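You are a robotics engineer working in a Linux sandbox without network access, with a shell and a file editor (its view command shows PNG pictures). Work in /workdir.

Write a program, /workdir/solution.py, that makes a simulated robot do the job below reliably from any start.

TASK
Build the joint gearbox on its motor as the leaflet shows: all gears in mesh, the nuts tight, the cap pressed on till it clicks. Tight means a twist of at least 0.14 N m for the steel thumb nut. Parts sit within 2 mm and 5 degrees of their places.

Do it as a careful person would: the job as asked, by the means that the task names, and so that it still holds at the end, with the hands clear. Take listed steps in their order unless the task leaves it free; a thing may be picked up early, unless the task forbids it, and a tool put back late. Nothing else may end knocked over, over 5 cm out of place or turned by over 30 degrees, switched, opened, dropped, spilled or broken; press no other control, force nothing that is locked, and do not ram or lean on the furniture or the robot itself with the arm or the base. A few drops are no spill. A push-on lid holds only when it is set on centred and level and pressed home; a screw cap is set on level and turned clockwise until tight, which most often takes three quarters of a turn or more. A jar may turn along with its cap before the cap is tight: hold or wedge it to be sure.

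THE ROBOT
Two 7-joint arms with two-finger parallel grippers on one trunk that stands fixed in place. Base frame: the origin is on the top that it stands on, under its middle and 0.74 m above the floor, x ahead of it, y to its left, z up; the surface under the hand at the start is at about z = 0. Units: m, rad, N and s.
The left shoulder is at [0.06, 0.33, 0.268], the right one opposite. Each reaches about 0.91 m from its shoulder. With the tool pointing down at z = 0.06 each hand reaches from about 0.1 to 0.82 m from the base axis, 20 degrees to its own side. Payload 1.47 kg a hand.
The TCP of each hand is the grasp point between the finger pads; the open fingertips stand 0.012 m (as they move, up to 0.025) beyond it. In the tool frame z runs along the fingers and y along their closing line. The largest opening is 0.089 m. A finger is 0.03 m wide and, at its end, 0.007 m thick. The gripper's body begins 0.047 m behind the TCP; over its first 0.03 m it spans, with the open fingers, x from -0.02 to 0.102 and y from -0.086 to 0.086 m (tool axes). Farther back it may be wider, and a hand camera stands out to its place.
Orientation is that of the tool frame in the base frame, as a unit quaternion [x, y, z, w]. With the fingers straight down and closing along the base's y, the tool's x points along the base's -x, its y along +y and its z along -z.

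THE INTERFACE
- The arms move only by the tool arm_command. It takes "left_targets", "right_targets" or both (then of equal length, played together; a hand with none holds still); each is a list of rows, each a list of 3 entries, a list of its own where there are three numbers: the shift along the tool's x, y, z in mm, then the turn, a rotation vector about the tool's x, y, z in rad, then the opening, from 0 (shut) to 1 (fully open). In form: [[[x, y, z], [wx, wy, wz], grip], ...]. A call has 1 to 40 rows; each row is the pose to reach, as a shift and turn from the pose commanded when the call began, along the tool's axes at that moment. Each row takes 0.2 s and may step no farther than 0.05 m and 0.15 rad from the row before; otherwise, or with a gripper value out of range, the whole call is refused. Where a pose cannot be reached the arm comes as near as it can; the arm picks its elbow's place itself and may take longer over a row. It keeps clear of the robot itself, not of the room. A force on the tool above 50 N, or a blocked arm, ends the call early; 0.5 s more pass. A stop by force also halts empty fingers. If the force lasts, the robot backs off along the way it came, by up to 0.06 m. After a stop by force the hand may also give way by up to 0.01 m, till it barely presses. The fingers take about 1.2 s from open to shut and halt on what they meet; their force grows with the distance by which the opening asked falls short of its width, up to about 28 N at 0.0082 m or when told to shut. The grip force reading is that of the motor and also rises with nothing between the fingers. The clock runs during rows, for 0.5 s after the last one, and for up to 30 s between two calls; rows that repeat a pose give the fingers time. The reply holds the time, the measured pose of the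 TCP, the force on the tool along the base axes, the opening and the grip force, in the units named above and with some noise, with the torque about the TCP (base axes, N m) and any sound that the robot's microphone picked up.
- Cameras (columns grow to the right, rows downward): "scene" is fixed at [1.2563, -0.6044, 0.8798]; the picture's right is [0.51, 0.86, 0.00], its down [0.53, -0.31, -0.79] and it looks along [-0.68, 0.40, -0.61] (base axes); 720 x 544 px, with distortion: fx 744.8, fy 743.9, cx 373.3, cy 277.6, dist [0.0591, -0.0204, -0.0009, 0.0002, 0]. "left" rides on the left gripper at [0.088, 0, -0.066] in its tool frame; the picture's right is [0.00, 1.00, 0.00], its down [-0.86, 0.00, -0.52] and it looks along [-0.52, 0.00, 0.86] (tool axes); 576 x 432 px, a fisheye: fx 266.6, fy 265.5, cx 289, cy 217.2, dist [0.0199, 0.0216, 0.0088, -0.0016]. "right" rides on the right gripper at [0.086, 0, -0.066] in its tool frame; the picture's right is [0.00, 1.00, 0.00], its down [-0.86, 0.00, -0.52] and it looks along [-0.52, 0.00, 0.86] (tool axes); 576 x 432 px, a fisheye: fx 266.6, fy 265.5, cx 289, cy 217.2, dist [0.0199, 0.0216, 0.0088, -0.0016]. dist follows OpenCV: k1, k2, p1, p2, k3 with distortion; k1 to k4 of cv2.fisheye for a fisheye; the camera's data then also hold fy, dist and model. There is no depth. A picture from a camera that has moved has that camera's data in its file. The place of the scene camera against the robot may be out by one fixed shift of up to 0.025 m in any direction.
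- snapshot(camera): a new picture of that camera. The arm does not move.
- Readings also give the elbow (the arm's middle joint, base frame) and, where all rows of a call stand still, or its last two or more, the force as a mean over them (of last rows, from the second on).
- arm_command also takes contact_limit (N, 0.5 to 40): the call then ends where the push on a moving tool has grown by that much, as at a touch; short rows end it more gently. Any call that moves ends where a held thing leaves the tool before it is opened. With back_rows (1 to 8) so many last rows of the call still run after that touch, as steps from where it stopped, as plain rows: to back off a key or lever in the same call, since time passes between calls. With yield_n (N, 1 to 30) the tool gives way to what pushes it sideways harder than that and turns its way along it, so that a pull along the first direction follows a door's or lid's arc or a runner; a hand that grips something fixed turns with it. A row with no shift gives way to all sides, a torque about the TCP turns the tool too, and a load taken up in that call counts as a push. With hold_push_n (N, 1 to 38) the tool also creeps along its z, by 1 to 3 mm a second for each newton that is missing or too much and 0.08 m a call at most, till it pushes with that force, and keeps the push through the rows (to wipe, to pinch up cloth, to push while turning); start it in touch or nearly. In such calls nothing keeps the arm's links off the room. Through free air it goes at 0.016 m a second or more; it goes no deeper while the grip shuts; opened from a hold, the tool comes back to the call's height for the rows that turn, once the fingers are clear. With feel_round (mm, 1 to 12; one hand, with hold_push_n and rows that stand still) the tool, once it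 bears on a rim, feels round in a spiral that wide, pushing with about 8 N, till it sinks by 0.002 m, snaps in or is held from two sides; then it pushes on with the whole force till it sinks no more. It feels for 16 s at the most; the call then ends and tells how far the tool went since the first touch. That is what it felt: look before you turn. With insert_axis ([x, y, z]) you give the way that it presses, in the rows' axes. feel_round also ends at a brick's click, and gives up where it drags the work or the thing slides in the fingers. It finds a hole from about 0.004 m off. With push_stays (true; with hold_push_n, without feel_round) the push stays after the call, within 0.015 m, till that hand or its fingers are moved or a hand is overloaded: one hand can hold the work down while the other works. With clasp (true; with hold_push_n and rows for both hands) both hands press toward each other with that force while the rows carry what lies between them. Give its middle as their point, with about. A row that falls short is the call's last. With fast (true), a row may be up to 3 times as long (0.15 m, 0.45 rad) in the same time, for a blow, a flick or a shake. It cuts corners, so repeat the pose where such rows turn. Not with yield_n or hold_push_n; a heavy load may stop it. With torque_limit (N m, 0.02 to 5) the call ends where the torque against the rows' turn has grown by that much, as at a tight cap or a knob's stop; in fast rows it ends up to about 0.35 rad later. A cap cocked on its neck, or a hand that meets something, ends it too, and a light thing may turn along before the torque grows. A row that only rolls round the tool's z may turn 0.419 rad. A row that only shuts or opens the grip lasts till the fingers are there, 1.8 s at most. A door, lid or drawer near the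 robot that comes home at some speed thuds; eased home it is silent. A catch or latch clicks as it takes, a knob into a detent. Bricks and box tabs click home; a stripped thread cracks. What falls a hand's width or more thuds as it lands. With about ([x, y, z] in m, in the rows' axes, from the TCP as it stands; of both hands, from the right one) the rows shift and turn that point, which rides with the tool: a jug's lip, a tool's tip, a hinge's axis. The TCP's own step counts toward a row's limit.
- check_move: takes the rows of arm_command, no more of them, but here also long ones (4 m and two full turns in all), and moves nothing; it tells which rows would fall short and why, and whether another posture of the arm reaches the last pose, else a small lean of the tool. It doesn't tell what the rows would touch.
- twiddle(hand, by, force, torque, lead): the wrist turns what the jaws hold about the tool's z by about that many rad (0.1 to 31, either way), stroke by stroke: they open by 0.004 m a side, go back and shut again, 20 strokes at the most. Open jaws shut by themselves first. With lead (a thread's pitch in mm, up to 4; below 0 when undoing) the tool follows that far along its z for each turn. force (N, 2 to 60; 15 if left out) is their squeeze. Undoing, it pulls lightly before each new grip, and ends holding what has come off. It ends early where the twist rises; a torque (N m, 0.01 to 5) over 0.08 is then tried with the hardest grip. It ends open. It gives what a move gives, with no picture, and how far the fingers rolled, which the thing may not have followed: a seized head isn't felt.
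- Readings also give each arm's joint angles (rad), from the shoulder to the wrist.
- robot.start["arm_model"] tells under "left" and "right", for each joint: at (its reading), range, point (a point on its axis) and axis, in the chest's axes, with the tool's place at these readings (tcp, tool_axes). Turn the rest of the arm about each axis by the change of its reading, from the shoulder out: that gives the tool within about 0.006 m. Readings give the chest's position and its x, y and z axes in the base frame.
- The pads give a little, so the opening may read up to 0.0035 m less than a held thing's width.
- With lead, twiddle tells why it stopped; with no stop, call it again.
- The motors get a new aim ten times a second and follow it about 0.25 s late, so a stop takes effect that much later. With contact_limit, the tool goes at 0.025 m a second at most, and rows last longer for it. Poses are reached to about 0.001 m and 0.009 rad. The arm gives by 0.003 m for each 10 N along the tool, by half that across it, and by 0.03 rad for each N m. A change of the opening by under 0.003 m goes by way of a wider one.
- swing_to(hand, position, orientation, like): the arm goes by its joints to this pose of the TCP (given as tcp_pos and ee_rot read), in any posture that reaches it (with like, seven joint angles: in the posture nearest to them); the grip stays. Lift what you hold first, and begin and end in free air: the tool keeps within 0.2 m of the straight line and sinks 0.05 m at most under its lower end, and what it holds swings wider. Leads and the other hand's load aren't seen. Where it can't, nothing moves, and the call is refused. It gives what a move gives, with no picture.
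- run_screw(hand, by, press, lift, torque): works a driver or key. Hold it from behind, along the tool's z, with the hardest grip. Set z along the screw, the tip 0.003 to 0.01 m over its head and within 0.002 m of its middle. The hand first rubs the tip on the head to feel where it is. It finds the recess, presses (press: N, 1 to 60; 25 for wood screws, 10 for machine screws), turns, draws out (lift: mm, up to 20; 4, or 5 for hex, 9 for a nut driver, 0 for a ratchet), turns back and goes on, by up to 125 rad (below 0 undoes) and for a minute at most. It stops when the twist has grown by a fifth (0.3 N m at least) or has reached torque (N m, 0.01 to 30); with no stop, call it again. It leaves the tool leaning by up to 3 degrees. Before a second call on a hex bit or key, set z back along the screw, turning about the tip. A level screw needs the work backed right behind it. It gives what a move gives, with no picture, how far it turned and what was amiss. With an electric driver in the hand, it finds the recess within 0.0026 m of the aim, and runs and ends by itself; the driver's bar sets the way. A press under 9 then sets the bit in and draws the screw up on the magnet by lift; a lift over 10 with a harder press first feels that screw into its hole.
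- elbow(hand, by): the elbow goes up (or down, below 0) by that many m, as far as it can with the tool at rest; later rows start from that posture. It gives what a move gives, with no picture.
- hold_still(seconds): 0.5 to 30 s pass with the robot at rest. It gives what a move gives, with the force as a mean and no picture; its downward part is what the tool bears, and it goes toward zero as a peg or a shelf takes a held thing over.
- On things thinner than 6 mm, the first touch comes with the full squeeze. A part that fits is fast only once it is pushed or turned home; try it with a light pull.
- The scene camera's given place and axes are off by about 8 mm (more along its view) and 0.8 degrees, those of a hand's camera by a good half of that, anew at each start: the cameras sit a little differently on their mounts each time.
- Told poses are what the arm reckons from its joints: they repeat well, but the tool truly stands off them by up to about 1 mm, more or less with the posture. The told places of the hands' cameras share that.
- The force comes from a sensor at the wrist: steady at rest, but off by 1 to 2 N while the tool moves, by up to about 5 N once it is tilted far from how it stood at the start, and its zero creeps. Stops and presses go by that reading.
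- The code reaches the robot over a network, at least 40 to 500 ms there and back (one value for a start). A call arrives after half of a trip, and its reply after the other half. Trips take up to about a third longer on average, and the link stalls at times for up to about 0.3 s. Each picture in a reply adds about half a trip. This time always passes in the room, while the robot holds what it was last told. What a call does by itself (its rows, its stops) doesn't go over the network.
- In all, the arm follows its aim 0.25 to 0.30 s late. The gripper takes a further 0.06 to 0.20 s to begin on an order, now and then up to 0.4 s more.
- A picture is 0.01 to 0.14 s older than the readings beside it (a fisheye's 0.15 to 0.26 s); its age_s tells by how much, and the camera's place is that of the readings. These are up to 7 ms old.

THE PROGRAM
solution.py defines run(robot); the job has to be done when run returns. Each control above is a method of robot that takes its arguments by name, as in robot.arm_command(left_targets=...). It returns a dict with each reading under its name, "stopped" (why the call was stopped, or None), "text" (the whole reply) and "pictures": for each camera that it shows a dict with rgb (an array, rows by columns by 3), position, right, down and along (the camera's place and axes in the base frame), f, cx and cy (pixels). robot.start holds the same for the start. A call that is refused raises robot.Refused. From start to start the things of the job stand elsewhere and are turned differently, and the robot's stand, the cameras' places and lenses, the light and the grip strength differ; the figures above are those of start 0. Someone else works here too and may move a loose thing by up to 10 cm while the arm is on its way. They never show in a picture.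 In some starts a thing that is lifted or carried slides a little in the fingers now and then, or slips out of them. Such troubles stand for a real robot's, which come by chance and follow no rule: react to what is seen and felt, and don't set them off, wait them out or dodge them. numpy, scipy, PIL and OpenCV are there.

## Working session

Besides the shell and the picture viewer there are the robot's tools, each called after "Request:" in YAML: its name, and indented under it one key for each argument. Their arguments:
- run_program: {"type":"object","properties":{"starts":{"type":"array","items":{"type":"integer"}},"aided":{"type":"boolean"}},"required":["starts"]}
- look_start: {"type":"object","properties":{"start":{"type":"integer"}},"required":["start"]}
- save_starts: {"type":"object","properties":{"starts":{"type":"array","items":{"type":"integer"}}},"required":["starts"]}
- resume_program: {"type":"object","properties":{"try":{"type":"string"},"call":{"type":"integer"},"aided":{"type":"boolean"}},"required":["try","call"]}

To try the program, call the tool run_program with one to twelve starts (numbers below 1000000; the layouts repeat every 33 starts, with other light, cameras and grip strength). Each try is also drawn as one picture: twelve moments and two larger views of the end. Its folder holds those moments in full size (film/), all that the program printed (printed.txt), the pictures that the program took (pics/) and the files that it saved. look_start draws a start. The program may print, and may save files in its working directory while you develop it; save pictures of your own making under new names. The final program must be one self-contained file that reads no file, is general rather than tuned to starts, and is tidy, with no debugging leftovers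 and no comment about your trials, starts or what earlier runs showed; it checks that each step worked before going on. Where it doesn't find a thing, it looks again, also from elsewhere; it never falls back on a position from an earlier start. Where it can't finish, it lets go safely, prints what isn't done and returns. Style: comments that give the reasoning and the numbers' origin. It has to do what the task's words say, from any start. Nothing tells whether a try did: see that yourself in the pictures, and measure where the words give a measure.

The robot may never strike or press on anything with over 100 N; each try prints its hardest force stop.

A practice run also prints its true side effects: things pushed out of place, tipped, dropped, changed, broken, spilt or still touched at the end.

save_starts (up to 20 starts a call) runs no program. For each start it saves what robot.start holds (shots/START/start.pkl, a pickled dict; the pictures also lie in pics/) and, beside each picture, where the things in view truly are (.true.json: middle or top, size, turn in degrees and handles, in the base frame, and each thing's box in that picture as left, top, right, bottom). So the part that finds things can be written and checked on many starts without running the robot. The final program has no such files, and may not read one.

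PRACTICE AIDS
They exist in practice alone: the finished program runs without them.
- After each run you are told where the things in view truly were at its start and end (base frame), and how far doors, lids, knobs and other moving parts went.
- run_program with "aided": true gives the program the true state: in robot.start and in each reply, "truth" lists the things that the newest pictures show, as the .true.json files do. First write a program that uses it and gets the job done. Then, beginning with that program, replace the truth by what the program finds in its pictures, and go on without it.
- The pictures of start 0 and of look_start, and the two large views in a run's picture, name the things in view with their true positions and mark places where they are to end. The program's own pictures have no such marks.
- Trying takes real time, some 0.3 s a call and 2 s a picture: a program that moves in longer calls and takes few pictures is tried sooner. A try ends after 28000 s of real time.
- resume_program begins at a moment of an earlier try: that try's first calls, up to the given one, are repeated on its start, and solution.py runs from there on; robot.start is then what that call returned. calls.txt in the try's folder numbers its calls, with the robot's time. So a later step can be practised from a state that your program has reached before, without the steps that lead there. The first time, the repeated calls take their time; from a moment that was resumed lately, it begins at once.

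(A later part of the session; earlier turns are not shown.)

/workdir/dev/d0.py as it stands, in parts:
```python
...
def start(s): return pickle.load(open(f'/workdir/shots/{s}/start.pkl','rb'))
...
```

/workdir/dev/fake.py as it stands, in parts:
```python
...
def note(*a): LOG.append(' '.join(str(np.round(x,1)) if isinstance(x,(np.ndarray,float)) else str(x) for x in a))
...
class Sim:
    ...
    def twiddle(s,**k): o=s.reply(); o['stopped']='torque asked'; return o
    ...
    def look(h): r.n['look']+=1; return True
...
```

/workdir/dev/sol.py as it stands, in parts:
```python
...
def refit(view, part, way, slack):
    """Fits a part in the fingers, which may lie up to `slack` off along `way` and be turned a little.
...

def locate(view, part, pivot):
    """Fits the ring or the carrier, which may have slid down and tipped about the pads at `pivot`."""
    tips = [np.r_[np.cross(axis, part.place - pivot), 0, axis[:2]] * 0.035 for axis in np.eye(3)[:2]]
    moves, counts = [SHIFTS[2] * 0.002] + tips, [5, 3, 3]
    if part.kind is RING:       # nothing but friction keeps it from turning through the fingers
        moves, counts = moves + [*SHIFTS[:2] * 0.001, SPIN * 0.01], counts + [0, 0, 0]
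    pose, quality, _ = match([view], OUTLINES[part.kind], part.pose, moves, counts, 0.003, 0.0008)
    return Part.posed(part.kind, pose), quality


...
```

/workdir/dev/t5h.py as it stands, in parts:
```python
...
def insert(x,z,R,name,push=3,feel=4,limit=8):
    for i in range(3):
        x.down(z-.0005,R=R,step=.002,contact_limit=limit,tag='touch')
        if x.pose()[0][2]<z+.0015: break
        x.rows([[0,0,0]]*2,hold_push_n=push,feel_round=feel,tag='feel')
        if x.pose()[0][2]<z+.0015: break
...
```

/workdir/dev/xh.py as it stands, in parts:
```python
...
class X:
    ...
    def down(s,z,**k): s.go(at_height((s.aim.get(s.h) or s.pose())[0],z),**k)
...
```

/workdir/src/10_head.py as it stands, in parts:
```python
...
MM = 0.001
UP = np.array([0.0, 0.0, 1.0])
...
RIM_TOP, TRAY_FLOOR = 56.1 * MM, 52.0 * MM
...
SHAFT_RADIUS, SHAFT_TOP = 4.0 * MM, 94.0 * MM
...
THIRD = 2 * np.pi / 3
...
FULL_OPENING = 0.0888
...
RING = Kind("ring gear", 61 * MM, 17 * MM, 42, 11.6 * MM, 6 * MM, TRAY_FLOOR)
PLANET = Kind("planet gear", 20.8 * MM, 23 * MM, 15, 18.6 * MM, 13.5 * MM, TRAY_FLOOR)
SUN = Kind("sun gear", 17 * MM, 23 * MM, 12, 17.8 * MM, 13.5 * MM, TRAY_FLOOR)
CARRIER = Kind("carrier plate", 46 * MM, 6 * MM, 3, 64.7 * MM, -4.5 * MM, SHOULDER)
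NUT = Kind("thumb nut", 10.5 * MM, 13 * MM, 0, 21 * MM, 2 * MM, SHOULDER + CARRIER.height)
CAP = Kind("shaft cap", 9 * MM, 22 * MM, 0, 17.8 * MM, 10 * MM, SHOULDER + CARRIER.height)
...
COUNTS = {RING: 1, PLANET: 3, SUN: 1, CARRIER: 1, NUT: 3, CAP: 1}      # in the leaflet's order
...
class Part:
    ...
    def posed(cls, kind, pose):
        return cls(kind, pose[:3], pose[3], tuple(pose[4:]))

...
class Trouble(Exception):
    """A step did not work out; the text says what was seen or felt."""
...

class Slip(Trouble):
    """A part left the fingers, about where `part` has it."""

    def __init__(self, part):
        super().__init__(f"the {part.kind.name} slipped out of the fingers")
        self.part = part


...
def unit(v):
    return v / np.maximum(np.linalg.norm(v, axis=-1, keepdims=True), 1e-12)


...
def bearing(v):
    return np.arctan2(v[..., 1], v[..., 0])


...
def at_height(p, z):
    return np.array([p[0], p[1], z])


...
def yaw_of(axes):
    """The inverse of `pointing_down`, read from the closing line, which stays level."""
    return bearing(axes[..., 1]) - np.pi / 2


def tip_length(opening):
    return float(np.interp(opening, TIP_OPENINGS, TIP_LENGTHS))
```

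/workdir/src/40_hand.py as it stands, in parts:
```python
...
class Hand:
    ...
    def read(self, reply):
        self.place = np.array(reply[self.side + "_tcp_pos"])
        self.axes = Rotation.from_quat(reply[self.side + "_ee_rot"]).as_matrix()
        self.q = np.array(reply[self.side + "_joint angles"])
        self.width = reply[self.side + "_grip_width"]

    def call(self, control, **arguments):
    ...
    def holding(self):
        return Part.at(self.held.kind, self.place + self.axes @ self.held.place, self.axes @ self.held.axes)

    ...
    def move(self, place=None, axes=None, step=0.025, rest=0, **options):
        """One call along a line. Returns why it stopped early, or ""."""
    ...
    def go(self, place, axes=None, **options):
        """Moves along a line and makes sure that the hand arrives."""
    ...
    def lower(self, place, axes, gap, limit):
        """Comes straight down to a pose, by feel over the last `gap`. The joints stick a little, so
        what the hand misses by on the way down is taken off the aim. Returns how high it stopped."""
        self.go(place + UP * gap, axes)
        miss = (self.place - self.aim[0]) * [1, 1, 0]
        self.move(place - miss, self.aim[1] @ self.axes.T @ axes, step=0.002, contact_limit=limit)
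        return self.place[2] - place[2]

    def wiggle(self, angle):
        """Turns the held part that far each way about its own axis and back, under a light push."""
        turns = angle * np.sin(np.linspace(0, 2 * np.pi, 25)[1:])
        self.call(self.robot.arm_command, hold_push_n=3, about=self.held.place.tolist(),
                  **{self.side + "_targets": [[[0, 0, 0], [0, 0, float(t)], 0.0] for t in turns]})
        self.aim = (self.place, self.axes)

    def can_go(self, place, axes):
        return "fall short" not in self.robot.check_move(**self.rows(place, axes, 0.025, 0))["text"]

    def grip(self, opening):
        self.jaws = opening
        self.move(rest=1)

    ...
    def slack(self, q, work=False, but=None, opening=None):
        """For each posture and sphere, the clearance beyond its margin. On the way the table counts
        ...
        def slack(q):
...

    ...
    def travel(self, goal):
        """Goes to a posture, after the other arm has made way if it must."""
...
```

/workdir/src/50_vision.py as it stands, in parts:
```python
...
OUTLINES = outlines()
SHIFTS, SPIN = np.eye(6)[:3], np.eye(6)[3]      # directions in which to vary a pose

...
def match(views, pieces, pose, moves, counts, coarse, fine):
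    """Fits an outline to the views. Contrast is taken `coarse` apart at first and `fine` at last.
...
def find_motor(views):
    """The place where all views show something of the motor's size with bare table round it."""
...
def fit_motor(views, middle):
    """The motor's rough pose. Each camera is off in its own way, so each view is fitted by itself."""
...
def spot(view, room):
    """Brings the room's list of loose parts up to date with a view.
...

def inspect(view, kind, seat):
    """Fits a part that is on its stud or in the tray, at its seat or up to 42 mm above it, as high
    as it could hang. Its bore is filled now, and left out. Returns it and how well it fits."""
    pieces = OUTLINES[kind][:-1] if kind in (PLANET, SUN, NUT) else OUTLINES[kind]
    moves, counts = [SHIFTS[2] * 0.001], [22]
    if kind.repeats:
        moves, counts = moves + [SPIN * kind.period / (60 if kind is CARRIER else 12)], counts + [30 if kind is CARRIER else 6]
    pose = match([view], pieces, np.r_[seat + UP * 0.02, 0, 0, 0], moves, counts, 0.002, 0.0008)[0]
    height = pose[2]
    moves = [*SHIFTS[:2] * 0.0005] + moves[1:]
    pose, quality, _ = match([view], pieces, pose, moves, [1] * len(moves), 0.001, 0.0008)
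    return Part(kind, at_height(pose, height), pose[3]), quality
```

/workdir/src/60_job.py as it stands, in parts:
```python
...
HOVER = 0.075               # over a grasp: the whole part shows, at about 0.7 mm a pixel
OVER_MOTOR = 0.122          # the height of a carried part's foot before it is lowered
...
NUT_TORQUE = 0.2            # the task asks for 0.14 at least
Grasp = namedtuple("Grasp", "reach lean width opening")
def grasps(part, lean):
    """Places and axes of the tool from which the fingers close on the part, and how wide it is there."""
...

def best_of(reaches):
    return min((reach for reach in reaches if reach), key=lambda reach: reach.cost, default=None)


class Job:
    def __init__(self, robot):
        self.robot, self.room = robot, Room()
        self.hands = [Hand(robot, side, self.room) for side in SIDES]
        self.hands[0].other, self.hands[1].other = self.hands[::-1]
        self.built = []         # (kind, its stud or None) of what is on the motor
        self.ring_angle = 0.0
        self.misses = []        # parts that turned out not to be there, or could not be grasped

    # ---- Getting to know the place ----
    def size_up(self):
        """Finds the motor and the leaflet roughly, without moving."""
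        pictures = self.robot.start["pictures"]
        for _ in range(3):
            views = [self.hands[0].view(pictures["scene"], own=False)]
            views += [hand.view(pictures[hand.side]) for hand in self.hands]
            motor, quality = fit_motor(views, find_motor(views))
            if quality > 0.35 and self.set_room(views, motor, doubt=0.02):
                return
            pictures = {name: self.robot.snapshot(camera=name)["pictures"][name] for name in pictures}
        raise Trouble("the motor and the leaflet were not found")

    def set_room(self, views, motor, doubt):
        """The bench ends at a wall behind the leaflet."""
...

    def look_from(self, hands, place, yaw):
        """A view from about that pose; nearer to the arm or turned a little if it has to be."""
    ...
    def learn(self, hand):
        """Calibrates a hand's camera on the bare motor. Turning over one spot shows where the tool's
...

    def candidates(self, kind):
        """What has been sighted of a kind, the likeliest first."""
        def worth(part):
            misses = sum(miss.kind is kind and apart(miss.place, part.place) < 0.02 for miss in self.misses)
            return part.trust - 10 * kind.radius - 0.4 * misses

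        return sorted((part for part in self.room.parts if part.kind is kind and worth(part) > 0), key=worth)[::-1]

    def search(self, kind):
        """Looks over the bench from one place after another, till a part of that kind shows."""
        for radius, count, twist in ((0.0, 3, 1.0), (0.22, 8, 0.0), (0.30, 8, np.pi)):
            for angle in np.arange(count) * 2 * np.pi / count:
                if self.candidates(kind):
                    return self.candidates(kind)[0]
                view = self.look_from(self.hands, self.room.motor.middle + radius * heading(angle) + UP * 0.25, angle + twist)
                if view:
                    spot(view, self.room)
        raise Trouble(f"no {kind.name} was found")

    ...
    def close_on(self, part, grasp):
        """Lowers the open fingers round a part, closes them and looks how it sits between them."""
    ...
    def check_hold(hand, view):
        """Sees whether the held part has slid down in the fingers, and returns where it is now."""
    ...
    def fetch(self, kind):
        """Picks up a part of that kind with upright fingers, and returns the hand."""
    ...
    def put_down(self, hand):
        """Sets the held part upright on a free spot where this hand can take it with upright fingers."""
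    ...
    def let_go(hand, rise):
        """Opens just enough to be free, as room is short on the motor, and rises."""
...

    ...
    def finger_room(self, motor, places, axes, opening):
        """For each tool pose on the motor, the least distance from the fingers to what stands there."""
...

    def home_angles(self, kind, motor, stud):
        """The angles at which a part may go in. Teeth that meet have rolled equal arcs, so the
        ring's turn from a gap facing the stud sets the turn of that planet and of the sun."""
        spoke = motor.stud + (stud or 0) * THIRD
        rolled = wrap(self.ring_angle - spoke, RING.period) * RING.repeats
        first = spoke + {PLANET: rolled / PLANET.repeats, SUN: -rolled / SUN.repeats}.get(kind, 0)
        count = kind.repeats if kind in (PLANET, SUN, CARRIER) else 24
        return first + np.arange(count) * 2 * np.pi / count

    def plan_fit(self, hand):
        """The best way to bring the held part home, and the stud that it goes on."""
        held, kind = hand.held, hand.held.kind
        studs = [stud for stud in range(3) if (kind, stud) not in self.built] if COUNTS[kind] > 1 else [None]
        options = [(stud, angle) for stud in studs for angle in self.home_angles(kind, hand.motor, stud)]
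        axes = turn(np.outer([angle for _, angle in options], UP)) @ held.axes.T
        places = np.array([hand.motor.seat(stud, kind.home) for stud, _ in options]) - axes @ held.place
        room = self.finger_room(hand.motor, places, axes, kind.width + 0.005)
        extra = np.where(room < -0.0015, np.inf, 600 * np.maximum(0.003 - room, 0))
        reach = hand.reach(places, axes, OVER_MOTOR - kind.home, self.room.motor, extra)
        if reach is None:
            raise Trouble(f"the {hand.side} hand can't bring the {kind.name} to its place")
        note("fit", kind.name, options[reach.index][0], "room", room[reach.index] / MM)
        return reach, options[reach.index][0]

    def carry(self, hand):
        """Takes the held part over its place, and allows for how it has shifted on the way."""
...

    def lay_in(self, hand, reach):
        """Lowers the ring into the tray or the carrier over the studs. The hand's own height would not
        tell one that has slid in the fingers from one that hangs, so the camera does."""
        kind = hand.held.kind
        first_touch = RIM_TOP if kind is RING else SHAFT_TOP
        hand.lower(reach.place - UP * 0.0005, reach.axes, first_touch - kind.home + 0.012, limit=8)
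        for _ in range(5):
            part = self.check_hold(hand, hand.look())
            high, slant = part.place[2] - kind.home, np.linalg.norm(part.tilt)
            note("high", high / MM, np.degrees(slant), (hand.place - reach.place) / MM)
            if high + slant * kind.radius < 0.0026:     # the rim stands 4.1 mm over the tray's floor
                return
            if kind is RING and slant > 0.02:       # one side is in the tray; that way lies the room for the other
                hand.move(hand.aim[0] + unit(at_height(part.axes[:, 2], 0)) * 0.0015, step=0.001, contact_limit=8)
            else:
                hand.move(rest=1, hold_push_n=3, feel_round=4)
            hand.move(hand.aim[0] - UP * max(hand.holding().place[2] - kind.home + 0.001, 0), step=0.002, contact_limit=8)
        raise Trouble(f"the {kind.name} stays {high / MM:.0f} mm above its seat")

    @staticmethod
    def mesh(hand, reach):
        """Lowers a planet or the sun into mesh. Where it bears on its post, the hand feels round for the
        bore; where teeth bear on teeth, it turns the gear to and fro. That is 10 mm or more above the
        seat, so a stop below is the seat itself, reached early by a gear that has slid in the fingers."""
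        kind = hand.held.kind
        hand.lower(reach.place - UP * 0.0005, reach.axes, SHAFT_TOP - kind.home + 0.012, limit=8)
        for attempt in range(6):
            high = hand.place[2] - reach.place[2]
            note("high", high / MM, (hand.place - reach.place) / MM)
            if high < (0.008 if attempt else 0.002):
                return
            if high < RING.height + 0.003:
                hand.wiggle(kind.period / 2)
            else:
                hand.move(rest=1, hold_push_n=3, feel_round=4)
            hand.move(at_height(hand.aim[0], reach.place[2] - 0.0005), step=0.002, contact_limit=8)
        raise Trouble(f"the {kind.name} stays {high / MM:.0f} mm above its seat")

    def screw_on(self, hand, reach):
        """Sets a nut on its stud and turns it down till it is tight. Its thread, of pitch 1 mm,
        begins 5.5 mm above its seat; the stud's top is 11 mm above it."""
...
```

```bash
cd /workdir; cp -r src dev/src_v2; python - <<'EOF'
import re
p='src/60_job.py'; s=open(p).read()
a=s.index('    def lay_in(self, hand, reach):')
new='''    def lay_in(self, hand, reach):
        """Lowers the ring into the tray. The rim is only 4.1 mm high, and the ring may have slid as far
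        in the fingers, so it is the camera that tells whether it is down."""
        hand.lower(reach.place - UP * 0.0005, reach.axes, RIM_TOP - RING.home + 0.012, limit=8)
        for _ in range(3):
            ring = self.check_hold(hand, hand.look())
            note("high", (ring.place[2] - RING.home) / MM, np.degrees(ring.tilt), (hand.place - reach.place) / MM)
            if is_seated(ring):
                break
            if np.linalg.norm(ring.tilt) > 0.02:    # one side is in the tray; that way lies the room for the other
                hand.move(hand.aim[0] + unit(at_height(ring.axes[:, 2], 0)) * 0.0015, step=0.001, contact_limit=8)
            else:
                hand.move(rest=1, hold_push_n=3, feel_round=4)
            hand.move(hand.aim[0] - UP * max(hand.holding().place[2] - RING.home + 0.001, 0), step=0.002, contact_limit=8)
        return True

    @staticmethod
    def slide_on(hand, reach):
        """Lowers a planet, the sun or the carrier over its posts. Where it bears on a post, the hand feels
        round for the bore; where teeth bear on teeth, it turns the gear to and fro. That is 10 mm or more
        above the seat, so a stop below is the seat itself, met early by a part that has slid in the fingers."""
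        kind = hand.held.kind
        hand.lower(reach.place - UP * 0.0005, reach.axes, SHAFT_TOP - kind.home + 0.012, limit=8)
        for attempt in range(6):
            high = hand.place[2] - reach.place[2]
            note("high", high / MM, (hand.place - reach.place) / MM)
            if high < (0.008 if attempt or kind is CARRIER else 0.002):
                return True
            if high < RING.height + 0.003 and kind is not CARRIER:
                hand.wiggle(kind.period / 2)
            else:
                hand.move(rest=1, hold_push_n=3, feel_round=4)
            hand.move(at_height(hand.aim[0], reach.place[2] - 0.0005), step=0.002, contact_limit=8)
        raise Trouble(f"the {kind.name} stays {high / MM:.0f} mm above its seat")

    def screw_on(self, hand, reach):
        """Sets a nut on its stud, turns it down and tells whether it came tight. Its thread, of pitch
        1 mm, begins 5.5 mm above its seat; the stud's top is 11 mm above it."""
        hand.lower(reach.place + UP * 0.005, reach.axes, 0.016, limit=3)
        hand.move(rest=3, hold_push_n=4)
        for _ in range(3):
            nut = self.check_hold(hand, hand.look())
            note("nut high", (nut.place[2] - NUT.home) / MM, (hand.place - reach.place) / MM)
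            if nut.place[2] < NUT.home + 0.008:
                break
            hand.move(rest=1, hold_push_n=4, feel_round=3)
        else:
            raise Trouble("the nut did not find its stud")
        hand.held = None
        hand.grip(hand.width + 0.005)
        axis, rolled = hand.place, 0
        while rolled < 70:      # twice the thread's 5.5 turns
            # The tool follows the lead only roughly, so the fingertips are set by the head's lower edge anew.
            foot = NUT.home + max(0.0055 - rolled / (2 * np.pi) * MM, 0)
            hand.move(at_height(hand.aim[0], foot + 0.005 + tip_length(NUT.width)), step=0.005)
            reply = hand.twiddle(by=11, lead=1.0, torque=NUT_TORQUE)
            rolled += max(reply.get("fingers rolled", 0), 5)
            note("twiddle", (hand.place - axis)[:2] / MM, (hand.place[2] - tip_length(NUT.width) - foot) / MM, (reply["stopped"] or "")[:60], reply.get("fingers rolled"), rolled)
            if "torque asked" in (reply["stopped"] or ""):
                return True
        return False

    def press_on(self, hand, reach):
        """Pushes the cap onto the shaft and tells whether it clicked. That takes about 17 N, in its last
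        millimetre; if it slides in the fingers before that, the shut fingertips press on its top."""
        hand.sounds = ""
        high = hand.lower(reach.place, reach.axes, SHAFT_TOP - CAP.home + 0.012, limit=5)
        note("cap high", high / MM)
        for _ in range(2):
            if high > 0.006:        # on the shaft's top, 12 mm above its seat
                hand.move(rest=1, hold_push_n=3, feel_round=4)
            hand.move(at_height(hand.aim[0], reach.place[2] - 0.008), step=0.001, contact_limit=24)
            high = hand.place[2] - reach.place[2]
            note("cap", (hand.place - reach.place) / MM, hand.sounds)
            if "snap" in hand.sounds:
                return True
            hand.move(hand.aim[0] + UP * 0.003)
        if high > 0.006:
            raise Trouble("the cap did not find the shaft")
        self.let_go(hand, 0.035)
        hand.grip(0.0)
        top = hand.motor.seat(None, CAP.home + CAP.height + tip_length(0))
        hand.lower(top - UP * 0.008, hand.aim[1], 0.02, limit=35)
        return "snap" in hand.sounds

    def check_seat(self, hand, kind, stud):
        """Looks at a part that has been let go; from three sides if it may be tilted or seems to stand high."""
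        seat, views = hand.motor.seat(stud, kind.home), [hand.look()]
        part, quality = inspect(views, kind, seat)
        note("inspect", kind.name, (part.place - seat) / MM, np.degrees(part.angle), np.degrees(part.tilt), quality)
        if kind is RING or not is_seated(part):
            yaws = yaw_of(hand.axes) + THIRD * np.array([1, 2]) * np.sign(hand.q[6])
            views += filter(None, [self.look_from([hand], hand.motor.seat(None, 0.16), yaw) for yaw in yaws])
            part, quality = inspect(views, kind, seat)
            note("inspect", len(views), kind.name, (part.place - seat) / MM, np.degrees(part.angle), np.degrees(part.tilt), quality)
        if kind in (RING, PLANET):      # the ring lies loose, and a planet may have turned it
            ring = part if kind is RING else inspect(views, RING, hand.motor.seat(None, RING.home))[0]
            note("ring", np.degrees(ring.angle))
            self.ring_angle = ring.angle
        return part

    def take_back(self, hand, part):
        """Takes hold of a part on the motor and lifts it off; a nut is undone."""
        places, axes, width = grasps(part, 0.0)
        reach = self.reach_in(hand, places, axes, HOVER, width + 0.006)
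        hand.travel(reach.posture)
        hand.grip(width + 0.006)
        self.close_on(part, Grasp(reach, 0.0, width, width + 0.006))
        if part.kind is NUT:
            held, hand.held = hand.held, None
            for _ in range(4):
                reply = hand.twiddle(by=-11, lead=-1.0)
                note("undo", reply["stopped"], hand.width / MM)
                if reply["stopped"]:
                    break
            hand.grip(0.0)
            hand.held = held
        self.lifted_at = part.place
        hand.go(hand.aim[0] + UP * (OVER_MOTOR - part.place[2]), step=0.012)

    def install(self, kind):
        hand = self.fetch(kind)
        fit = {RING: self.lay_in, NUT: self.screw_on, CAP: self.press_on}.get(kind, self.slide_on)
        for _ in range(4):
            reach, stud = self.carry(hand)
            felt = fit(hand, reach)
            self.let_go(hand, 0.16 - hand.place[2])
            # A black cap among the nuts shows too poorly; its click says more.
            if felt and kind is CAP:
                return self.built.append((kind, stud))
            part = self.check_seat(hand, kind, stud)
            if felt and is_seated(part):
                return self.built.append((kind, stud))
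            note("TAKE BACK", felt)
            self.take_back(hand, part)
        raise Trouble(f"the {kind.name} does not go home")

    def recover(self, trouble):
        """Gets the hands empty and clear of things, and looks for what has been dropped."""
        for hand in self.hands:
            if not hand.held and hand.jaws == 0:
                hand.grip(hand.width + 0.008)
            if hand.place[2] < 0.15:
                hand.move(at_height(hand.place, 0.16), step=0.012)
            if hand.held:
                self.put_down(hand)
        if isinstance(trouble, Slip):
            middle = (self.lifted_at + trouble.part.place) / 2
            for yaw in bearing(self.room.motor.middle - middle) + np.array([0, 2, -2]):
                view = self.look_from(self.hands, at_height(middle, 0.25), yaw)
                if view:
                    spot(view, self.room)

    def persist(self, step, tries):
        """Does a step, and after a mishap tidies up and does it again."""
        trouble = None
        for _ in range(tries):
            try:
                if trouble:
                    self.recover(trouble)
                return step()
            except Lost:
                raise
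            except Trouble as new:
                print(f"Trying again: {new}")
                note("TROUBLE", new)
                trouble = new
        raise trouble

    def stand_clear(self):
        """Leaves both hands empty, open and well above the work."""
        for hand in self.hands:
            if hand.place[2] < 0.24:
                hand.move(at_height(hand.place, 0.25))
            hand.grip(FULL_OPENING)


def run(robot):
    job = Job(robot)
    steps = [kind for kind, count in COUNTS.items() for _ in range(count)]
    try:
        job.persist(job.get_ready, 3)
        for kind in steps:
            job.persist(lambda: job.install(kind), 7)
        print("The gearbox is built.")
    except Trouble as trouble:
        print(f"Stopped, as {trouble}. Not fitted: {', '.join(kind.name for kind in steps[len(job.built):])}.")
    try:
        job.persist(job.stand_clear, 3, Trouble())
    except Trouble as trouble:
        print(f"The hands are not clear, as {trouble}.")
'''
s=s[:a]+new
s=s.replace('''    def persist(self, step, tries):
        """Does a step, and after a mishap tidies up and does it again."""
        trouble = None
''','''    def persist(self, step, tries, trouble=None):
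        """Does a step, and after a mishap tidies up and does it again."""
''')
s=s.replace('''        self.ring_angle = 0.0
''','''        self.ring_angle = 0.0
        self.lifted_at = None   # where the last part was picked up
''',1)
s=s.replace('''    def candidates(self, kind):''','''    def get_ready(self):
        """The arm with less room goes second, so that the other has made way."""
        self.size_up()
        for hand in self.hands:
            hand.motor = None
        for hand in sorted(self.hands, key=lambda hand: -hand.slack(hand.q).min()):
            self.learn(hand)

    def candidates(self, kind):''')
s=s.replace('''        pictures = self.robot.start["pictures"]
        for _ in range(3):
            views = [self.hands[0].view(pictures["scene"], own=False)]
            views += [hand.view(pictures[hand.side]) for hand in self.hands]
            motor, quality = fit_motor(views, find_motor(views))
            if quality > 0.35 and self.set_room(views, motor, doubt=0.02):
                return
            pictures = {name: self.robot.snapshot(camera=name)["pictures"][name] for name in pictures}
        raise Trouble("the motor and the leaflet were not found")
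''','''        views = [hand.look() for hand in self.hands]
        views.insert(0, self.hands[0].view(self.robot.snapshot(camera="scene")["pictures"]["scene"], own=False))
        motor, quality = fit_motor(views, find_motor(views))
        if quality < 0.35 or not self.set_room(views, motor, doubt=0.02):
            raise Trouble("the motor and the leaflet were not found")
''')
s=s.replace('raise Trouble(f"no {kind.name} was found")','raise Lost(f"no {kind.name} was found")')
s=s.replace('''        room = self.finger_room(hand.motor, places, axes, kind.width + 0.005)
        extra = np.where(room < -0.0015, np.inf, 600 * np.maximum(0.003 - room, 0))
        reach = hand.reach(places, axes, OVER_MOTOR - kind.home, self.room.motor, extra)
        if reach is None:
            raise Trouble(f"the {hand.side} hand can't bring the {kind.name} to its place")
        note("fit", kind.name, options[reach.index][0], "room", room[reach.index] / MM)
        return reach''','''        reach = self.reach_in(hand, places, axes, OVER_MOTOR - kind.home, kind.width + 0.005)
        return reach''')
s=s.replace('''    def home_angles(''','''    def reach_in(self, hand, places, axes, rise, opening):
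        """The best of several tool poses on the motor; 3 mm round the fingers is room enough."""
        room = self.finger_room(hand.motor, places, axes, opening)
        extra = np.where(room < -0.0015, np.inf, 600 * np.maximum(0.003 - room, 0))
        reach = hand.reach(places, axes, rise, self.room.motor, extra)
        if reach is None:
            raise Trouble(f"there is no room for the {hand.side} hand on the motor")
        note("fit room", room[reach.index] / MM)
        return reach

    def home_angles(''')
s=s.replace('''def best_of(reaches):''','''def is_seated(part):
    """Whether no side of a part stands high. What could hold one up is 4.1 mm high at the least."""
    return part.place[2] + np.linalg.norm(part.tilt) * part.kind.radius < part.kind.home + 0.0028


def best_of(reaches):''')
open(p,'w').write(s)

p='src/10_head.py'; s=open(p).read()
s=s.replace('''class Slip(Trouble):''','''class Lost(Trouble):
    """A part was looked for all over the bench, in vain."""


class Slip(Trouble):''')
open(p,'w').write(s)

p='src/40_hand.py'; s=open(p).read()
s=s.replace('''    def can_go(''','''    def twiddle(self, **options):
        reply = self.call(self.robot.twiddle, hand=self.side, **options)
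        self.aim, self.jaws = (self.place, self.axes), self.width
        return reply

    def can_go(''')
open(p,'w').write(s)

p='src/50_vision.py'; s=open(p).read()
a=s.index('def inspect(')
s=s[:a]+'''def inspect(views, kind, seat):
    """Fits a part that is on its stud or in the tray, at its seat or up to 42 mm above it, as high
    as it could hang. Its bore is filled now, and left out. Returns it and how well it fits."""
    pieces = OUTLINES[kind][:-1] if kind in (PLANET, SUN, NUT) else OUTLINES[kind]
    moves, counts = [SHIFTS[2] * 0.001], [22]
    if kind.repeats:
        count = 30 if kind is CARRIER else 6
        moves, counts = moves + [SPIN * kind.period / (2 * count)], counts + [count]
    pose = match(views, pieces, np.r_[seat + UP * 0.02, 0, 0, 0], moves, counts, 0.002, 0.0008)[0]
    moves = [*SHIFTS[:2] * 0.0005] + moves[len(views) == 1:]        # one view can't tell near from high
    if kind is RING and len(views) > 1:
        moves += [*TILTS * 0.02]
    pose, quality, _ = match(views, pieces, pose, moves, [1] * len(moves), 0.0015, 0.0008)
    return Part.posed(kind, pose), quality


'''
s=s.replace("SHIFTS, SPIN = np.eye(6)[:3], np.eye(6)[3] ","SHIFTS, SPIN, TILTS = np.eye(6)[:3], np.eye(6)[3], np.eye(6)[4:] ")
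open(p,'w').write(s)
EOF
cat dev/fake.py; grep -n "def check_hold" -A12 src/60_job.py
```

```text
"""kinematic stand-in for the robot: tests the planning only"""
import sys; from d0 import *
import sol
LOG=[]
def note(*a): LOG.append(' '.join(str(np.round(x,1)) if isinstance(x,(np.ndarray,float)) else str(x) for x in a))
sol.note=note
class Sim:
    class Refused(Exception): pass
    def __init__(s,d):
        s.start=d; s.arm={h:Arm(h,d) for h in SIDES}; s.q={h:np.array(d[h+'_joint angles']) for h in SIDES}; s.w={h:.0888 for h in SIDES}; s.n={'swing':0,'rows':0,'look':0}; s.path=[]; s.sweep=0
    def reply(s,**k):
        o=dict(stopped=None,text='',**k)
        for h in SIDES:
            (p,),(R,)=s.arm[h].tool(s.q[h]); o.update({h+'_tcp_pos':p,h+'_ee_rot':Rotation.from_matrix(R).as_quat(),h+'_joint angles':s.q[h],h+'_grip_width':s.w[h]})
        return o
    def swing_to(s,hand,position,orientation,like):
        s.path.append((hand,s.q[hand].copy(),np.array(like),dict(s.q))); s.sweep+=np.abs(np.array(like)-s.q[hand]).max(); s.q[hand]=np.array(like); s.n['swing']+=1; return s.reply()
    def arm_command(s,left_targets=None,right_targets=None,**k):
        h,rows=('left',left_targets) if left_targets else ('right',right_targets); (p,),(R,)=s.arm[h].tool(s.q[h]); d,w,g=rows[-1]
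        P=p+R@np.array(d)*MM
        if k.get('contact_limit')==24: P=p
        q,ok=s.arm[h].solve(P[None],(R@turn(w))[None],s.q[h][None])
        if not ok[0]: LOG.append(f'LINE not ok {h} {q.round(2)}')
        s.q[h]=q[0]; s.w[h]=g*FULL_OPENING if g>0 else s.width; s.n['rows']+=len(rows); return s.reply(heard='snap')
    def check_move(s,**k): return {'text':'ok'}
    def hold_still(s,seconds): return s.reply()
    def twiddle(s,**k): o=s.reply(); o['stopped']='torque asked'; return o
def trial(st):
    LOG.clear(); d=start(st); T=truth(st); r=Sim(d); tr=Room(); trueroom(tr,T)
    def look(h): r.n['look']+=1; return True
    Hand.look=look
    sol.calibrate=lambda v,t,m:(t,Motor(tr.motor.middle,tr.motor.square),0.); sol.find_stud=lambda v,m:tr.motor.stud
    sol.spot=lambda v,room:None; sol.measure=lambda v,p,s:(replace(p),1.); sol.refit=lambda v,p,w,s:(p,1.); sol.locate=lambda v,p,x:(p,1.); sol.track_motor=lambda v,m:(m,1.); sol.inspect=lambda v,k,s:(Part(k,s,.03),1.)
    def size_up(j):
        j.room.motor,j.room.leaflet,j.room.wall,j.room.doubt,j.room.parts=tr.motor,tr.leaflet,tr.wall,.02,list(tr.parts)
        for p in tr.parts: p.trust=2.
    Job.size_up=size_up
    def set_room(j,v,m,doubt): j.room.motor=m; j.room.doubt=doubt
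    Job.set_room=set_room
    if not hasattr(Job,'_inst'): Job._inst=Job.install
    def inst(j,k): r.kind=k; j._inst(k); r.job=j
    Job.install=inst
    if not hasattr(Job,'_close'): Job._close=Job.close_on
    def close(j,p,g): r.width=g.width; j._close(p,g)
    Job.close_on=close
    n={k:sum(p.kind is k for p in tr.parts) for k in COUNTS}; sol.COUNTS.update({k:(3 if k in(PLANET,NUT) else 1) for k in COUNTS})
    t0=time.time()
    try: sol.run(r)
    except Trouble as e: LOG.append(f'FATAL {e}')
    leans=[l.split()[1:3]+l.split()[-1:] for l in LOG if l.startswith('measured') and not l.endswith('lean 0.0')]
    rooms=[l.split()[-1] for l in LOG if l.startswith('fit')]
    print(st,'seen',sum(n.values()),'built',len(r.job.built) if hasattr(r,'job') else 0,r.n,'sweep %.0f'%r.sweep,'%.0fs'%(time.time()-t0),''.join(l.split()[1][0] for l in LOG if l.startswith('measured')),leans,'rooms',rooms[1::2],*sorted(set(l for l in LOG if l.split()[0] in('TROUBLE','FATAL','LINE'))),flush=True)
    return r
if __name__=='__main__':
    for st in map(int,sys.argv[1:]): trial(st)
198:    def check_hold(hand, view):
199-        """Sees whether the held part has slid down in the fingers, and returns where it is now."""
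200-        part = hand.holding()
201-        pads = hand.place + hand.axes[:, 2] * (tip_length(hand.width) - 0.004)
202-        seen, quality = locate(view, part, pads) if part.kind in (RING, CARRIER) else refit(view, part, UP, 0.012)
203-        note("hold", (seen.place - part.place) @ hand.axes / MM, "spin", np.degrees(seen.angle - part.angle), "tilt", np.degrees(seen.tilt), quality)
204-        if quality < 0.15:
205-            raise Trouble(f"the {part.kind.name} has shifted in the fingers")
206-        hand.hold(seen)
207-        return seen
208-
209-    def check_motor(self, hand, view):
210-        """The motor stands loose, so sideways pushes can shift it."""
```

```bash
cd /workdir; python - <<'EOF'
p='src/60_job.py'; s=open(p).read()
s=s.replace(" * np.sign(hand.q[6])","")
s=s.replace("if part.kind in (RING, CARRIER) else refit(view, part, UP, 0.012)","if part.kind is RING else refit(view, part, UP, 0.012)")
open(p,'w').write(s)
p='src/50_vision.py'; s=open(p).read()
a=s.index('def locate('); b=s.index('def inspect(')
s=s[:a]+'''def locate(view, ring, pivot):
    """Fits the ring, which may have slid down, turned, and tipped about the pads at `pivot`."""
    tips = [np.r_[np.cross(axis, ring.place - pivot), 0, axis[:2]] * 0.035 for axis in np.eye(3)[:2]]
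    moves = [SHIFTS[2] * 0.002, *tips, *SHIFTS[:2] * 0.001, SPIN * 0.01]
    pose, quality, _ = match([view], OUTLINES[RING], ring.pose, moves, (5, 3, 3, 0, 0, 0), 0.003, 0.0008)
    return Part.posed(RING, pose), quality


'''+s[b:]
open(p,'w').write(s)
p='dev/fake.py'; s=open(p).read()
s=s.replace("rooms[1::2]","rooms[1::2]").replace("l.startswith('fit')]","l.startswith('fit room')]")
open(p,'w').write(s)
EOF
dev/mk.sh dev/log.py; cd dev; cp sol.py /tmp/x.py; cd ..; dev/mk.sh; cd dev; OMP_NUM_THREADS=1 python fake.py 0 3 7; cd ..; dev/mk.sh dev/log.py
```

```text
The gearbox is built.
0 seen 10 built 10 {'swing': 55, 'rows': 648, 'look': 59} sweep 58 2s llllllrrrrr [['right', 'thumb', '-0.4']] rooms ['3.1', '2.8', '1.6', '3.5', '2.5', '3.9', '3.5', '5.5', '3.5', '3.8']
The gearbox is built.
3 seen 10 built 10 {'swing': 65, 'rows': 810, 'look': 65} sweep 74 3s rllllllllrllll [['left', 'planet', '-0.7'], ['left', 'planet', '-0.7'], ['left', 'sun', '-0.4'], ['left', 'thumb', '-0.4']] rooms ['3.1', '3.5', '3.4', '1.6', '2.3', '3.9', '9.9', '9.9', '3.5', '3.8']
The gearbox is built.
7 seen 10 built 10 {'swing': 60, 'rows': 647, 'look': 59} sweep 59 2s lllrrrrrrrr [['right', 'thumb', '-0.7']] rooms ['3.1', '1.4', '1.6', '2.7', '2.5', '3.9', '3.5', '9.9', '4.3', '3.8']
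```

Request:
run_program:
  starts: [3,7,1,2,4,5,9,21,27,29,24,11]
  aided: true

```text
start 3: the program ran to its end; ended at 1188 s after 441 calls; force stops 0; side effects: none; picture: runs/022_start3/film.png
truly, at the start (base frame, m): ring gear middle [0.294, 0.308, 0.009], turned -179.0 degrees; planet gear middle [0.152, 0.423, 0.012], turned 110.0 degrees; planet gear middle [0.234, -0.018, 0.012], turned -50.0 degrees; planet gear middle [0.101, 0.228, 0.012], turned -77.0 degrees; sun gear middle [0.23, 0.495, 0.012], turned 21.0 degrees; carrier plate middle [0.324, -0.081, 0.017], turned -92.0 degrees; steel thumb nut middle [0.208, -0.277, 0.007], turned 49.0 degrees; steel thumb nut middle [0.055, -0.087, 0.007], turned 73.0 degrees; steel thumb nut middle [0.08, 0.111, 0.007], turned -64.0 degrees; shaft cap middle [0.412, 0.1, 0.011], turned -82.0 degrees; gearbox leaflet middle [0.576, 0.041, 0.133], turned -97.0 degrees; joint motor middle [0.28, 0.12, 0.047], turned -90.0 degrees; round wooden block middle [0.317, -0.08, 0.007], turned 166.0 degrees
truly, at the end (base frame, m): ring gear middle [0.28, 0.12, 0.061], turned -15.0 degrees; planet gear middle [0.263, 0.091, 0.064], turned 149.0 degrees; planet gear middle [0.313, 0.121, 0.064], turned 29.0 degrees; planet gear middle [0.263, 0.149, 0.064], turned 29.0 degrees; sun gear middle [0.28, 0.12, 0.064], turned 176.0 degrees; carrier plate middle [0.287, 0.121, 0.079], turned -89.0 degrees; steel thumb nut middle [0.263, 0.149, 0.088], turned 7.0 degrees; steel thumb nut middle [0.313, 0.121, 0.088], turned 114.0 degrees; steel thumb nut middle [0.263, 0.091, 0.088], turned -111.0 degrees; shaft cap middle [0.28, 0.12, 0.093], turned -67.0 degrees; joint motor middle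 [0.28, 0.12, 0.047], turned -90.0 degrees; round wooden block middle [0.317, -0.08, 0.007], turned 166.0 degrees; gearbox leaflet middle [0.576, 0.041, 0.133], turned -97.0 degrees
room 9.93
t528 hold [-0.  -0.   0.3] spin 0.00 tilt [ 0.1 -0.3] 0.86
t528 nut high 5.12 [-0.1  0.   5.4]
t572 twiddle [-0.3  0. ] 1.81  11.00 11.00
t614 twiddle [-0.3 -0.4] 2.36  11.00 21.99
t664 twiddle [-0.3 -0.4] 3.51  11.00 32.99
t700    < twiddle the twist at the wrist rose to the torque asked for  
t700 twiddle [-0.4 -0.6] 4.86 the twist at the wrist rose to the torque asked for 4.76 37.99
t705 inspect thumb nut [-0.2  0.  -1.2] 0.00 [0. 0.] 0.61
t716 measured left thumb nut [ 55.1 -86.4   0. ] 0.00 0.95 lean 0.00
t724 grip thumb nut 20.40 [ 0.4  0.  -0.4]
t726 gripped [0.7 0.  0. ] 0.00 0.96
t728 fit room 9.48
t733 motor [-0.6  0.   0. ] -0.77 0.56
t733 hold [ 0.   0.  -0.3] spin 0.00 tilt [-0.2 -0. ] 0.81
t733 fit room 9.22
t740 hold [ 0.  -0.  -0.4] spin 0.00 tilt [0.5 0.2] 0.85
t740 nut high 5.79 [0.1 0.2 5.4]
t776 twiddle [0.2 0.2] 2.41  11.00 11.00
t826 twiddle [0.1 0.1] 3.36  11.00 21.99
t868 twiddle [ 0.2 -0.1] 2.41  11.00 32.99
t906    < twiddle the twist at the wrist rose to the torque asked for  
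t906 twiddle [0.5 0.6] 3.66 the twist at the wrist rose to the torque asked for 5.41 38.40
t910 inspect thumb nut [-0.2  0.2 -0.3] 0.00 [0. 0.] 0.60
t918 measured left thumb nut [ 207.3 -276.9    0. ] 0.00 0.90 lean -0.35
t927 grip thumb nut 20.40 [-0.5  0.4  0.1]
t928 gripped [ 0.7 -0.   0.2] 0.00 0.91
t948 measured left thumb nut [ 129.4 -121.2    0. ] -90.04 0.92 lean 0.00
t957 grip thumb nut 20.40 [-0.1 -0.3  0.3]
t958 gripped [-1.1 -0.   0. ] 0.00 0.95
t960 fit room 4.52
t964 motor [-0.   0.4  0. ] 0.11 0.38
t964 hold [ 0. -0.  1.] spin 0.00 tilt [-0.1  0.1] 0.91
t964 fit room 5.09
t970 hold [ 0.  -0.   0.3] spin 0.00 tilt [0.  0.1] 0.91
t970 nut high 5.08 [-0.4  0.2  5.4]
t1014 twiddle [1.  0.4] 3.21  11.00 11.00
t1065 twiddle [1.2 0.4] 2.46  11.00 21.99
t1106 twiddle [1.3 0.2] 3.41  11.00 32.99
t1144    < twiddle the twist at the wrist rose to the torque asked for  
t1144 twiddle [0.9 0.4] 3.86 the twist at the wrist rose to the torque asked for 5.41 38.40
t1148 inspect thumb nut [-0.3  0.1  0.2] 0.00 [0. 0.] 0.54
t1154 measured left shaft cap [412.   99.8   0. ] 0.00 0.89 lean 0.00
t1162 grip shaft cap 18.00 [-0.7  0.1 -0.4]
t1164 gripped [ 0.1 -0.  -0. ] 0.00 0.92
t1166 fit room 3.27
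t1170 motor [-0.5  0.4  0. ] 0.28 0.47
t1170 hold [-0.  0. -0.] spin 0.00 tilt [-0.1  0. ] 0.81
t1170 fit room 3.27
t1175 cap high 1.33
t1178    < arm_command  snap 
t1178 cap [ 0.6 -0.1 -1.6] snap
The gearbox is built.
t1188 END built 10 real 1739 s pics 76

start 7: the program ran to its end; ended at 797 s after 301 calls; force stops 0; side effects: none; picture: runs/022_start7/film.png
truly, at the start (base frame, m): ring gear middle [0.47, 0.314, 0.009], turned -113.0 degrees; planet gear middle [0.239, 0.287, 0.012], turned 151.0 degrees; planet gear middle [0.604, 0.431, 0.012], turned 123.0 degrees; planet gear middle [0.338, 0.264, 0.012], turned 88.0 degrees; sun gear middle [0.514, 0.192, 0.012], turned -67.0 degrees; carrier plate middle [0.262, -0.054, 0.017], turned -125.0 degrees; steel thumb nut middle [0.213, 0.153, 0.007], turned 157.0 degrees; steel thumb nut middle [0.049, 0.051, 0.007], turned 136.0 degrees; steel thumb nut middle [0.375, -0.071, 0.007], turned 97.0 degrees; shaft cap middle [0.156, -0.089, 0.011], turned 51.0 degrees; gearbox leaflet middle [0.583, -0.067, 0.133], turned -130.0 degrees; joint motor middle [0.354, 0.099, 0.047], turned -135.0 degrees; round wooden block middle [0.256, -0.05, 0.007], turned 133.0 degrees
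truly, at the end (base frame, m): ring gear middle [0.353, 0.099, 0.061], turned -142.0 degrees; planet gear middle [0.321, 0.09, 0.064], turned -125.0 degrees; planet gear middle [0.377, 0.075, 0.064], turned 139.0 degrees; planet gear middle [0.362, 0.131, 0.064], turned 141.0 degrees; sun gear middle [0.354, 0.099, 0.064], turned -126.0 degrees; carrier plate middle [0.358, 0.094, 0.079], turned -135.0 degrees; steel thumb nut middle [0.321, 0.09, 0.088], turned 117.0 degrees; steel thumb nut middle [0.049, 0.051, 0.007], turned 136.0 degrees; steel thumb nut middle [0.377, 0.075, 0.088], turned 86.0 degrees; shaft cap middle [0.156, -0.089, 0.011], turned 51.0 degrees; round wooden block middle [0.256, -0.05, 0.007], turned 133.0 degrees; joint motor middle [0.354, 0.099, 0.047], turned -135.0 degrees; gearbox leaflet middle [0.583, -0.067, 0.133], turned -130.0 degrees
 0.40
t305 hold [ 0.  -0.   4.2] spin 0.00 tilt [ 0. -0.] 0.67
t305 fit room 4.51
t310 high 0.25 [0.3 0.2 0.2]
t314 inspect carrier plate [ 0.5  0.3 -0.2] -44.87 [0. 0.] 0.76
t320 measured right thumb nut [212.6 153.1   0. ] 0.00 0.94 lean 0.00
t330 grip thumb nut 21.30 [ 0.6 -0.1  0.2]
t331 gripped [0.1 0.  0. ] 0.00 0.97
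t333 fit room 10.01
t337 motor [0.2 0.1 0. ] -0.06 0.47
t337 hold [0.  0.  0.1] spin 0.00 tilt [-0.3 -0.1] 0.96
t337 fit room 10.01
t343 hold [ 0.   0.  -0.1] spin 0.00 tilt [0.1 0.2] 0.88
t343 nut high 5.77 [-0.3  0.3  5.6]
t378 twiddle [-0.4  0. ] 0.91  11.00 11.00
t427 twiddle [-1.  -0.2] 2.96  11.00 21.99
t477 twiddle [-0.6 -0.2] 3.31  11.00 32.99
t505    < twiddle the twist at the wrist rose to the torque asked for  
t505 twiddle [-0.3 -0.3] 3.86 the twist at the wrist rose to the torque asked for 5.15 38.14
t510 inspect thumb nut [ 0.1  0.  -1.3] 0.00 [0. 0.] 0.60
t515 measured right thumb nut [375.5 -70.7   0. ] 0.00 0.92 lean 0.00
t523 grip thumb nut 21.30 [-0.5 -0.  -0.2]
t524 gripped [-0.3 -0.   0. ] 0.00 0.94
t527 fit room 3.36
t532 motor [ 0.2 -0.6  0. ] -0.10 0.44
t532 hold [-0.   0.   0.1] spin 0.00 tilt [0.1 0. ] 0.87
t532 fit room 3.41
t539 hold [ 0. -0.  0.] spin 0.00 tilt [-0.3 -0.1] 0.89
t539 nut high 5.38 [-0.2  0.1  5.4]
t582 twiddle [0.1 0.3] 1.31  11.00 11.00
t633 twiddle [0.4 0.3] 2.46  11.00 21.99
t674 twiddle [ 0.8 -0.2] 2.71  11.00 32.99
t722    < twiddle the twist at the wrist rose to the torque asked for  
t722 twiddle [0.4 0.3] 3.76 the twist at the wrist rose to the torque asked for 6.13 39.11
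t726 inspect thumb nut [-0.2  0.3  0.6] 0.00 [0. 0.] 0.43
Trying again: no free way was found for the right arm
t779 TROUBLE no free way was found for the right arm
Trying again: no free way was found for the right arm
t779 TROUBLE no free way was found for the right arm
Trying again: no free way was found for the right arm
t779 TROUBLE no free way was found for the right arm
Trying again: no free way was found for the right arm
t779 TROUBLE no free way was found for the right arm
Trying again: no free way was found for the right arm
t779 TROUBLE no free way was found for the right arm
Trying again: no free way was found for the right arm
t779 TROUBLE no free way was found for the right arm
Trying again: no free way was found for the right arm
t779 TROUBLE no free way was found for the right arm
Stopped, as no free way was found for the right arm. Not fitted: thumb nut, shaft cap.
t796 END built 8 real 1290 s pics 62

start 1: the program ran to its end; ended at 1081 s after 389 calls; force stops 0; side effects: none; picture: runs/022_start1/film.png
truly, at the start (base frame, m): ring gear middle [0.287, 0.022, 0.009], turned 106.0 degrees; planet gear middle [0.233, -0.257, 0.012], turned -44.0 degrees; planet gear middle [0.145, 0.088, 0.012], turned -152.0 degrees; planet gear middle [0.191, -0.103, 0.012], turned 171.0 degrees; sun gear middle [0.075, 0.061, 0.012], turned -65.0 degrees; carrier plate middle [0.506, -0.254, 0.017], turned -43.0 degrees; steel thumb nut middle [0.366, -0.383, 0.007], turned -52.0 degrees; steel thumb nut middle [0.681, -0.297, 0.007], turned -32.0 degrees; steel thumb nut middle [0.599, -0.28, 0.007], turned -23.0 degrees; shaft cap middle [0.497, -0.446, 0.011], turned -72.0 degrees; gearbox leaflet middle [0.59, 0.064, 0.133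], turned -48.0 degrees; joint motor middle [0.396, -0.141, 0.047], turned -45.0 degrees; round wooden block middle [0.502, -0.259, 0.007], turned -145.0 degrees
truly, at the end (base frame, m): ring gear middle [0.396, -0.141, 0.061], turned -122.0 degrees; planet gear middle [0.42, -0.118, 0.064], turned 129.0 degrees; planet gear middle [0.363, -0.133, 0.064], turned -136.0 degrees; planet gear middle [0.405, -0.174, 0.064], turned -63.0 degrees; sun gear middle [0.396, -0.141, 0.064], turned -29.0 degrees; carrier plate middle [0.4, -0.136, 0.079], turned -45.0 degrees; steel thumb nut middle [0.363, -0.133, 0.088], turned -31.0 degrees; steel thumb nut middle [0.404, -0.174, 0.088], turned -26.0 degrees; steel thumb nut middle [0.42, -0.118, 0.088], turned -17.0 degrees; shaft cap middle [0.396, -0.141, 0.093], turned -28.0 degrees; joint motor middle [0.396, -0.141, 0.047], turned -45.0 degrees; round wooden block middle [0.502, -0.259, 0.007], turned -145.0 degrees; gearbox leaflet middle [0.59, 0.064, 0.133], turned -48.0 degrees
ed [ 0.5 -0.  -0. ] 0.00 0.94
t440 fit room 4.80
t444 motor [-0.5 -0.4  0. ] -0.12 0.48
t444 hold [-0.   0.  -0.1] spin 0.00 tilt [-0.1  0.1] 0.89
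t444 fit room 4.77
t450 hold [-0.  -0.  -0.3] spin 0.00 tilt [ 0.1 -0.1] 0.82
t450 nut high 5.88 [0.3 0.  5.6]
t495 twiddle [ 0.3 -0.2] 1.61  11.00 11.00
t544 twiddle [0.2 0.3] 3.16  11.00 21.99
t586 twiddle [0.1 1.1] 2.91  11.00 32.99
t622    < twiddle the twist at the wrist rose to the torque asked for  
t622 twiddle [0.4 0.4] 3.46 the twist at the wrist rose to the torque asked for 5.03 38.02
t626 inspect thumb nut [ 0.3 -0.1  0.3] 0.00 [0. 0.] 0.34
t633 measured right thumb nut [ 680.7 -296.3    0. ] 0.00 0.85 lean 0.00
t642 grip thumb nut 21.20 [-0.8  0.1  0. ]
t644 gripped [ 0.6 -0.  -0. ] 0.00 0.93
t646 fit room 4.42
t650 motor [ 0.6 -0.1  0. ] 0.09 0.44
t650 hold [-0.  -0.  -0.1] spin 0.00 tilt [ 0. -0.] 0.89
t650 fit room 4.36
t658 hold [0.  0.  0.2] spin 0.00 tilt [ 0. -0.] 0.89
t658 nut high 5.48 [ 0.5 -0.1  5.7]
t702 twiddle [0.9 0.8] 2.31  11.00 11.00
t752 twiddle [0.4 0. ] 4.96  11.00 21.99
t794 twiddle [1.3 0. ] 1.71  11.00 32.99
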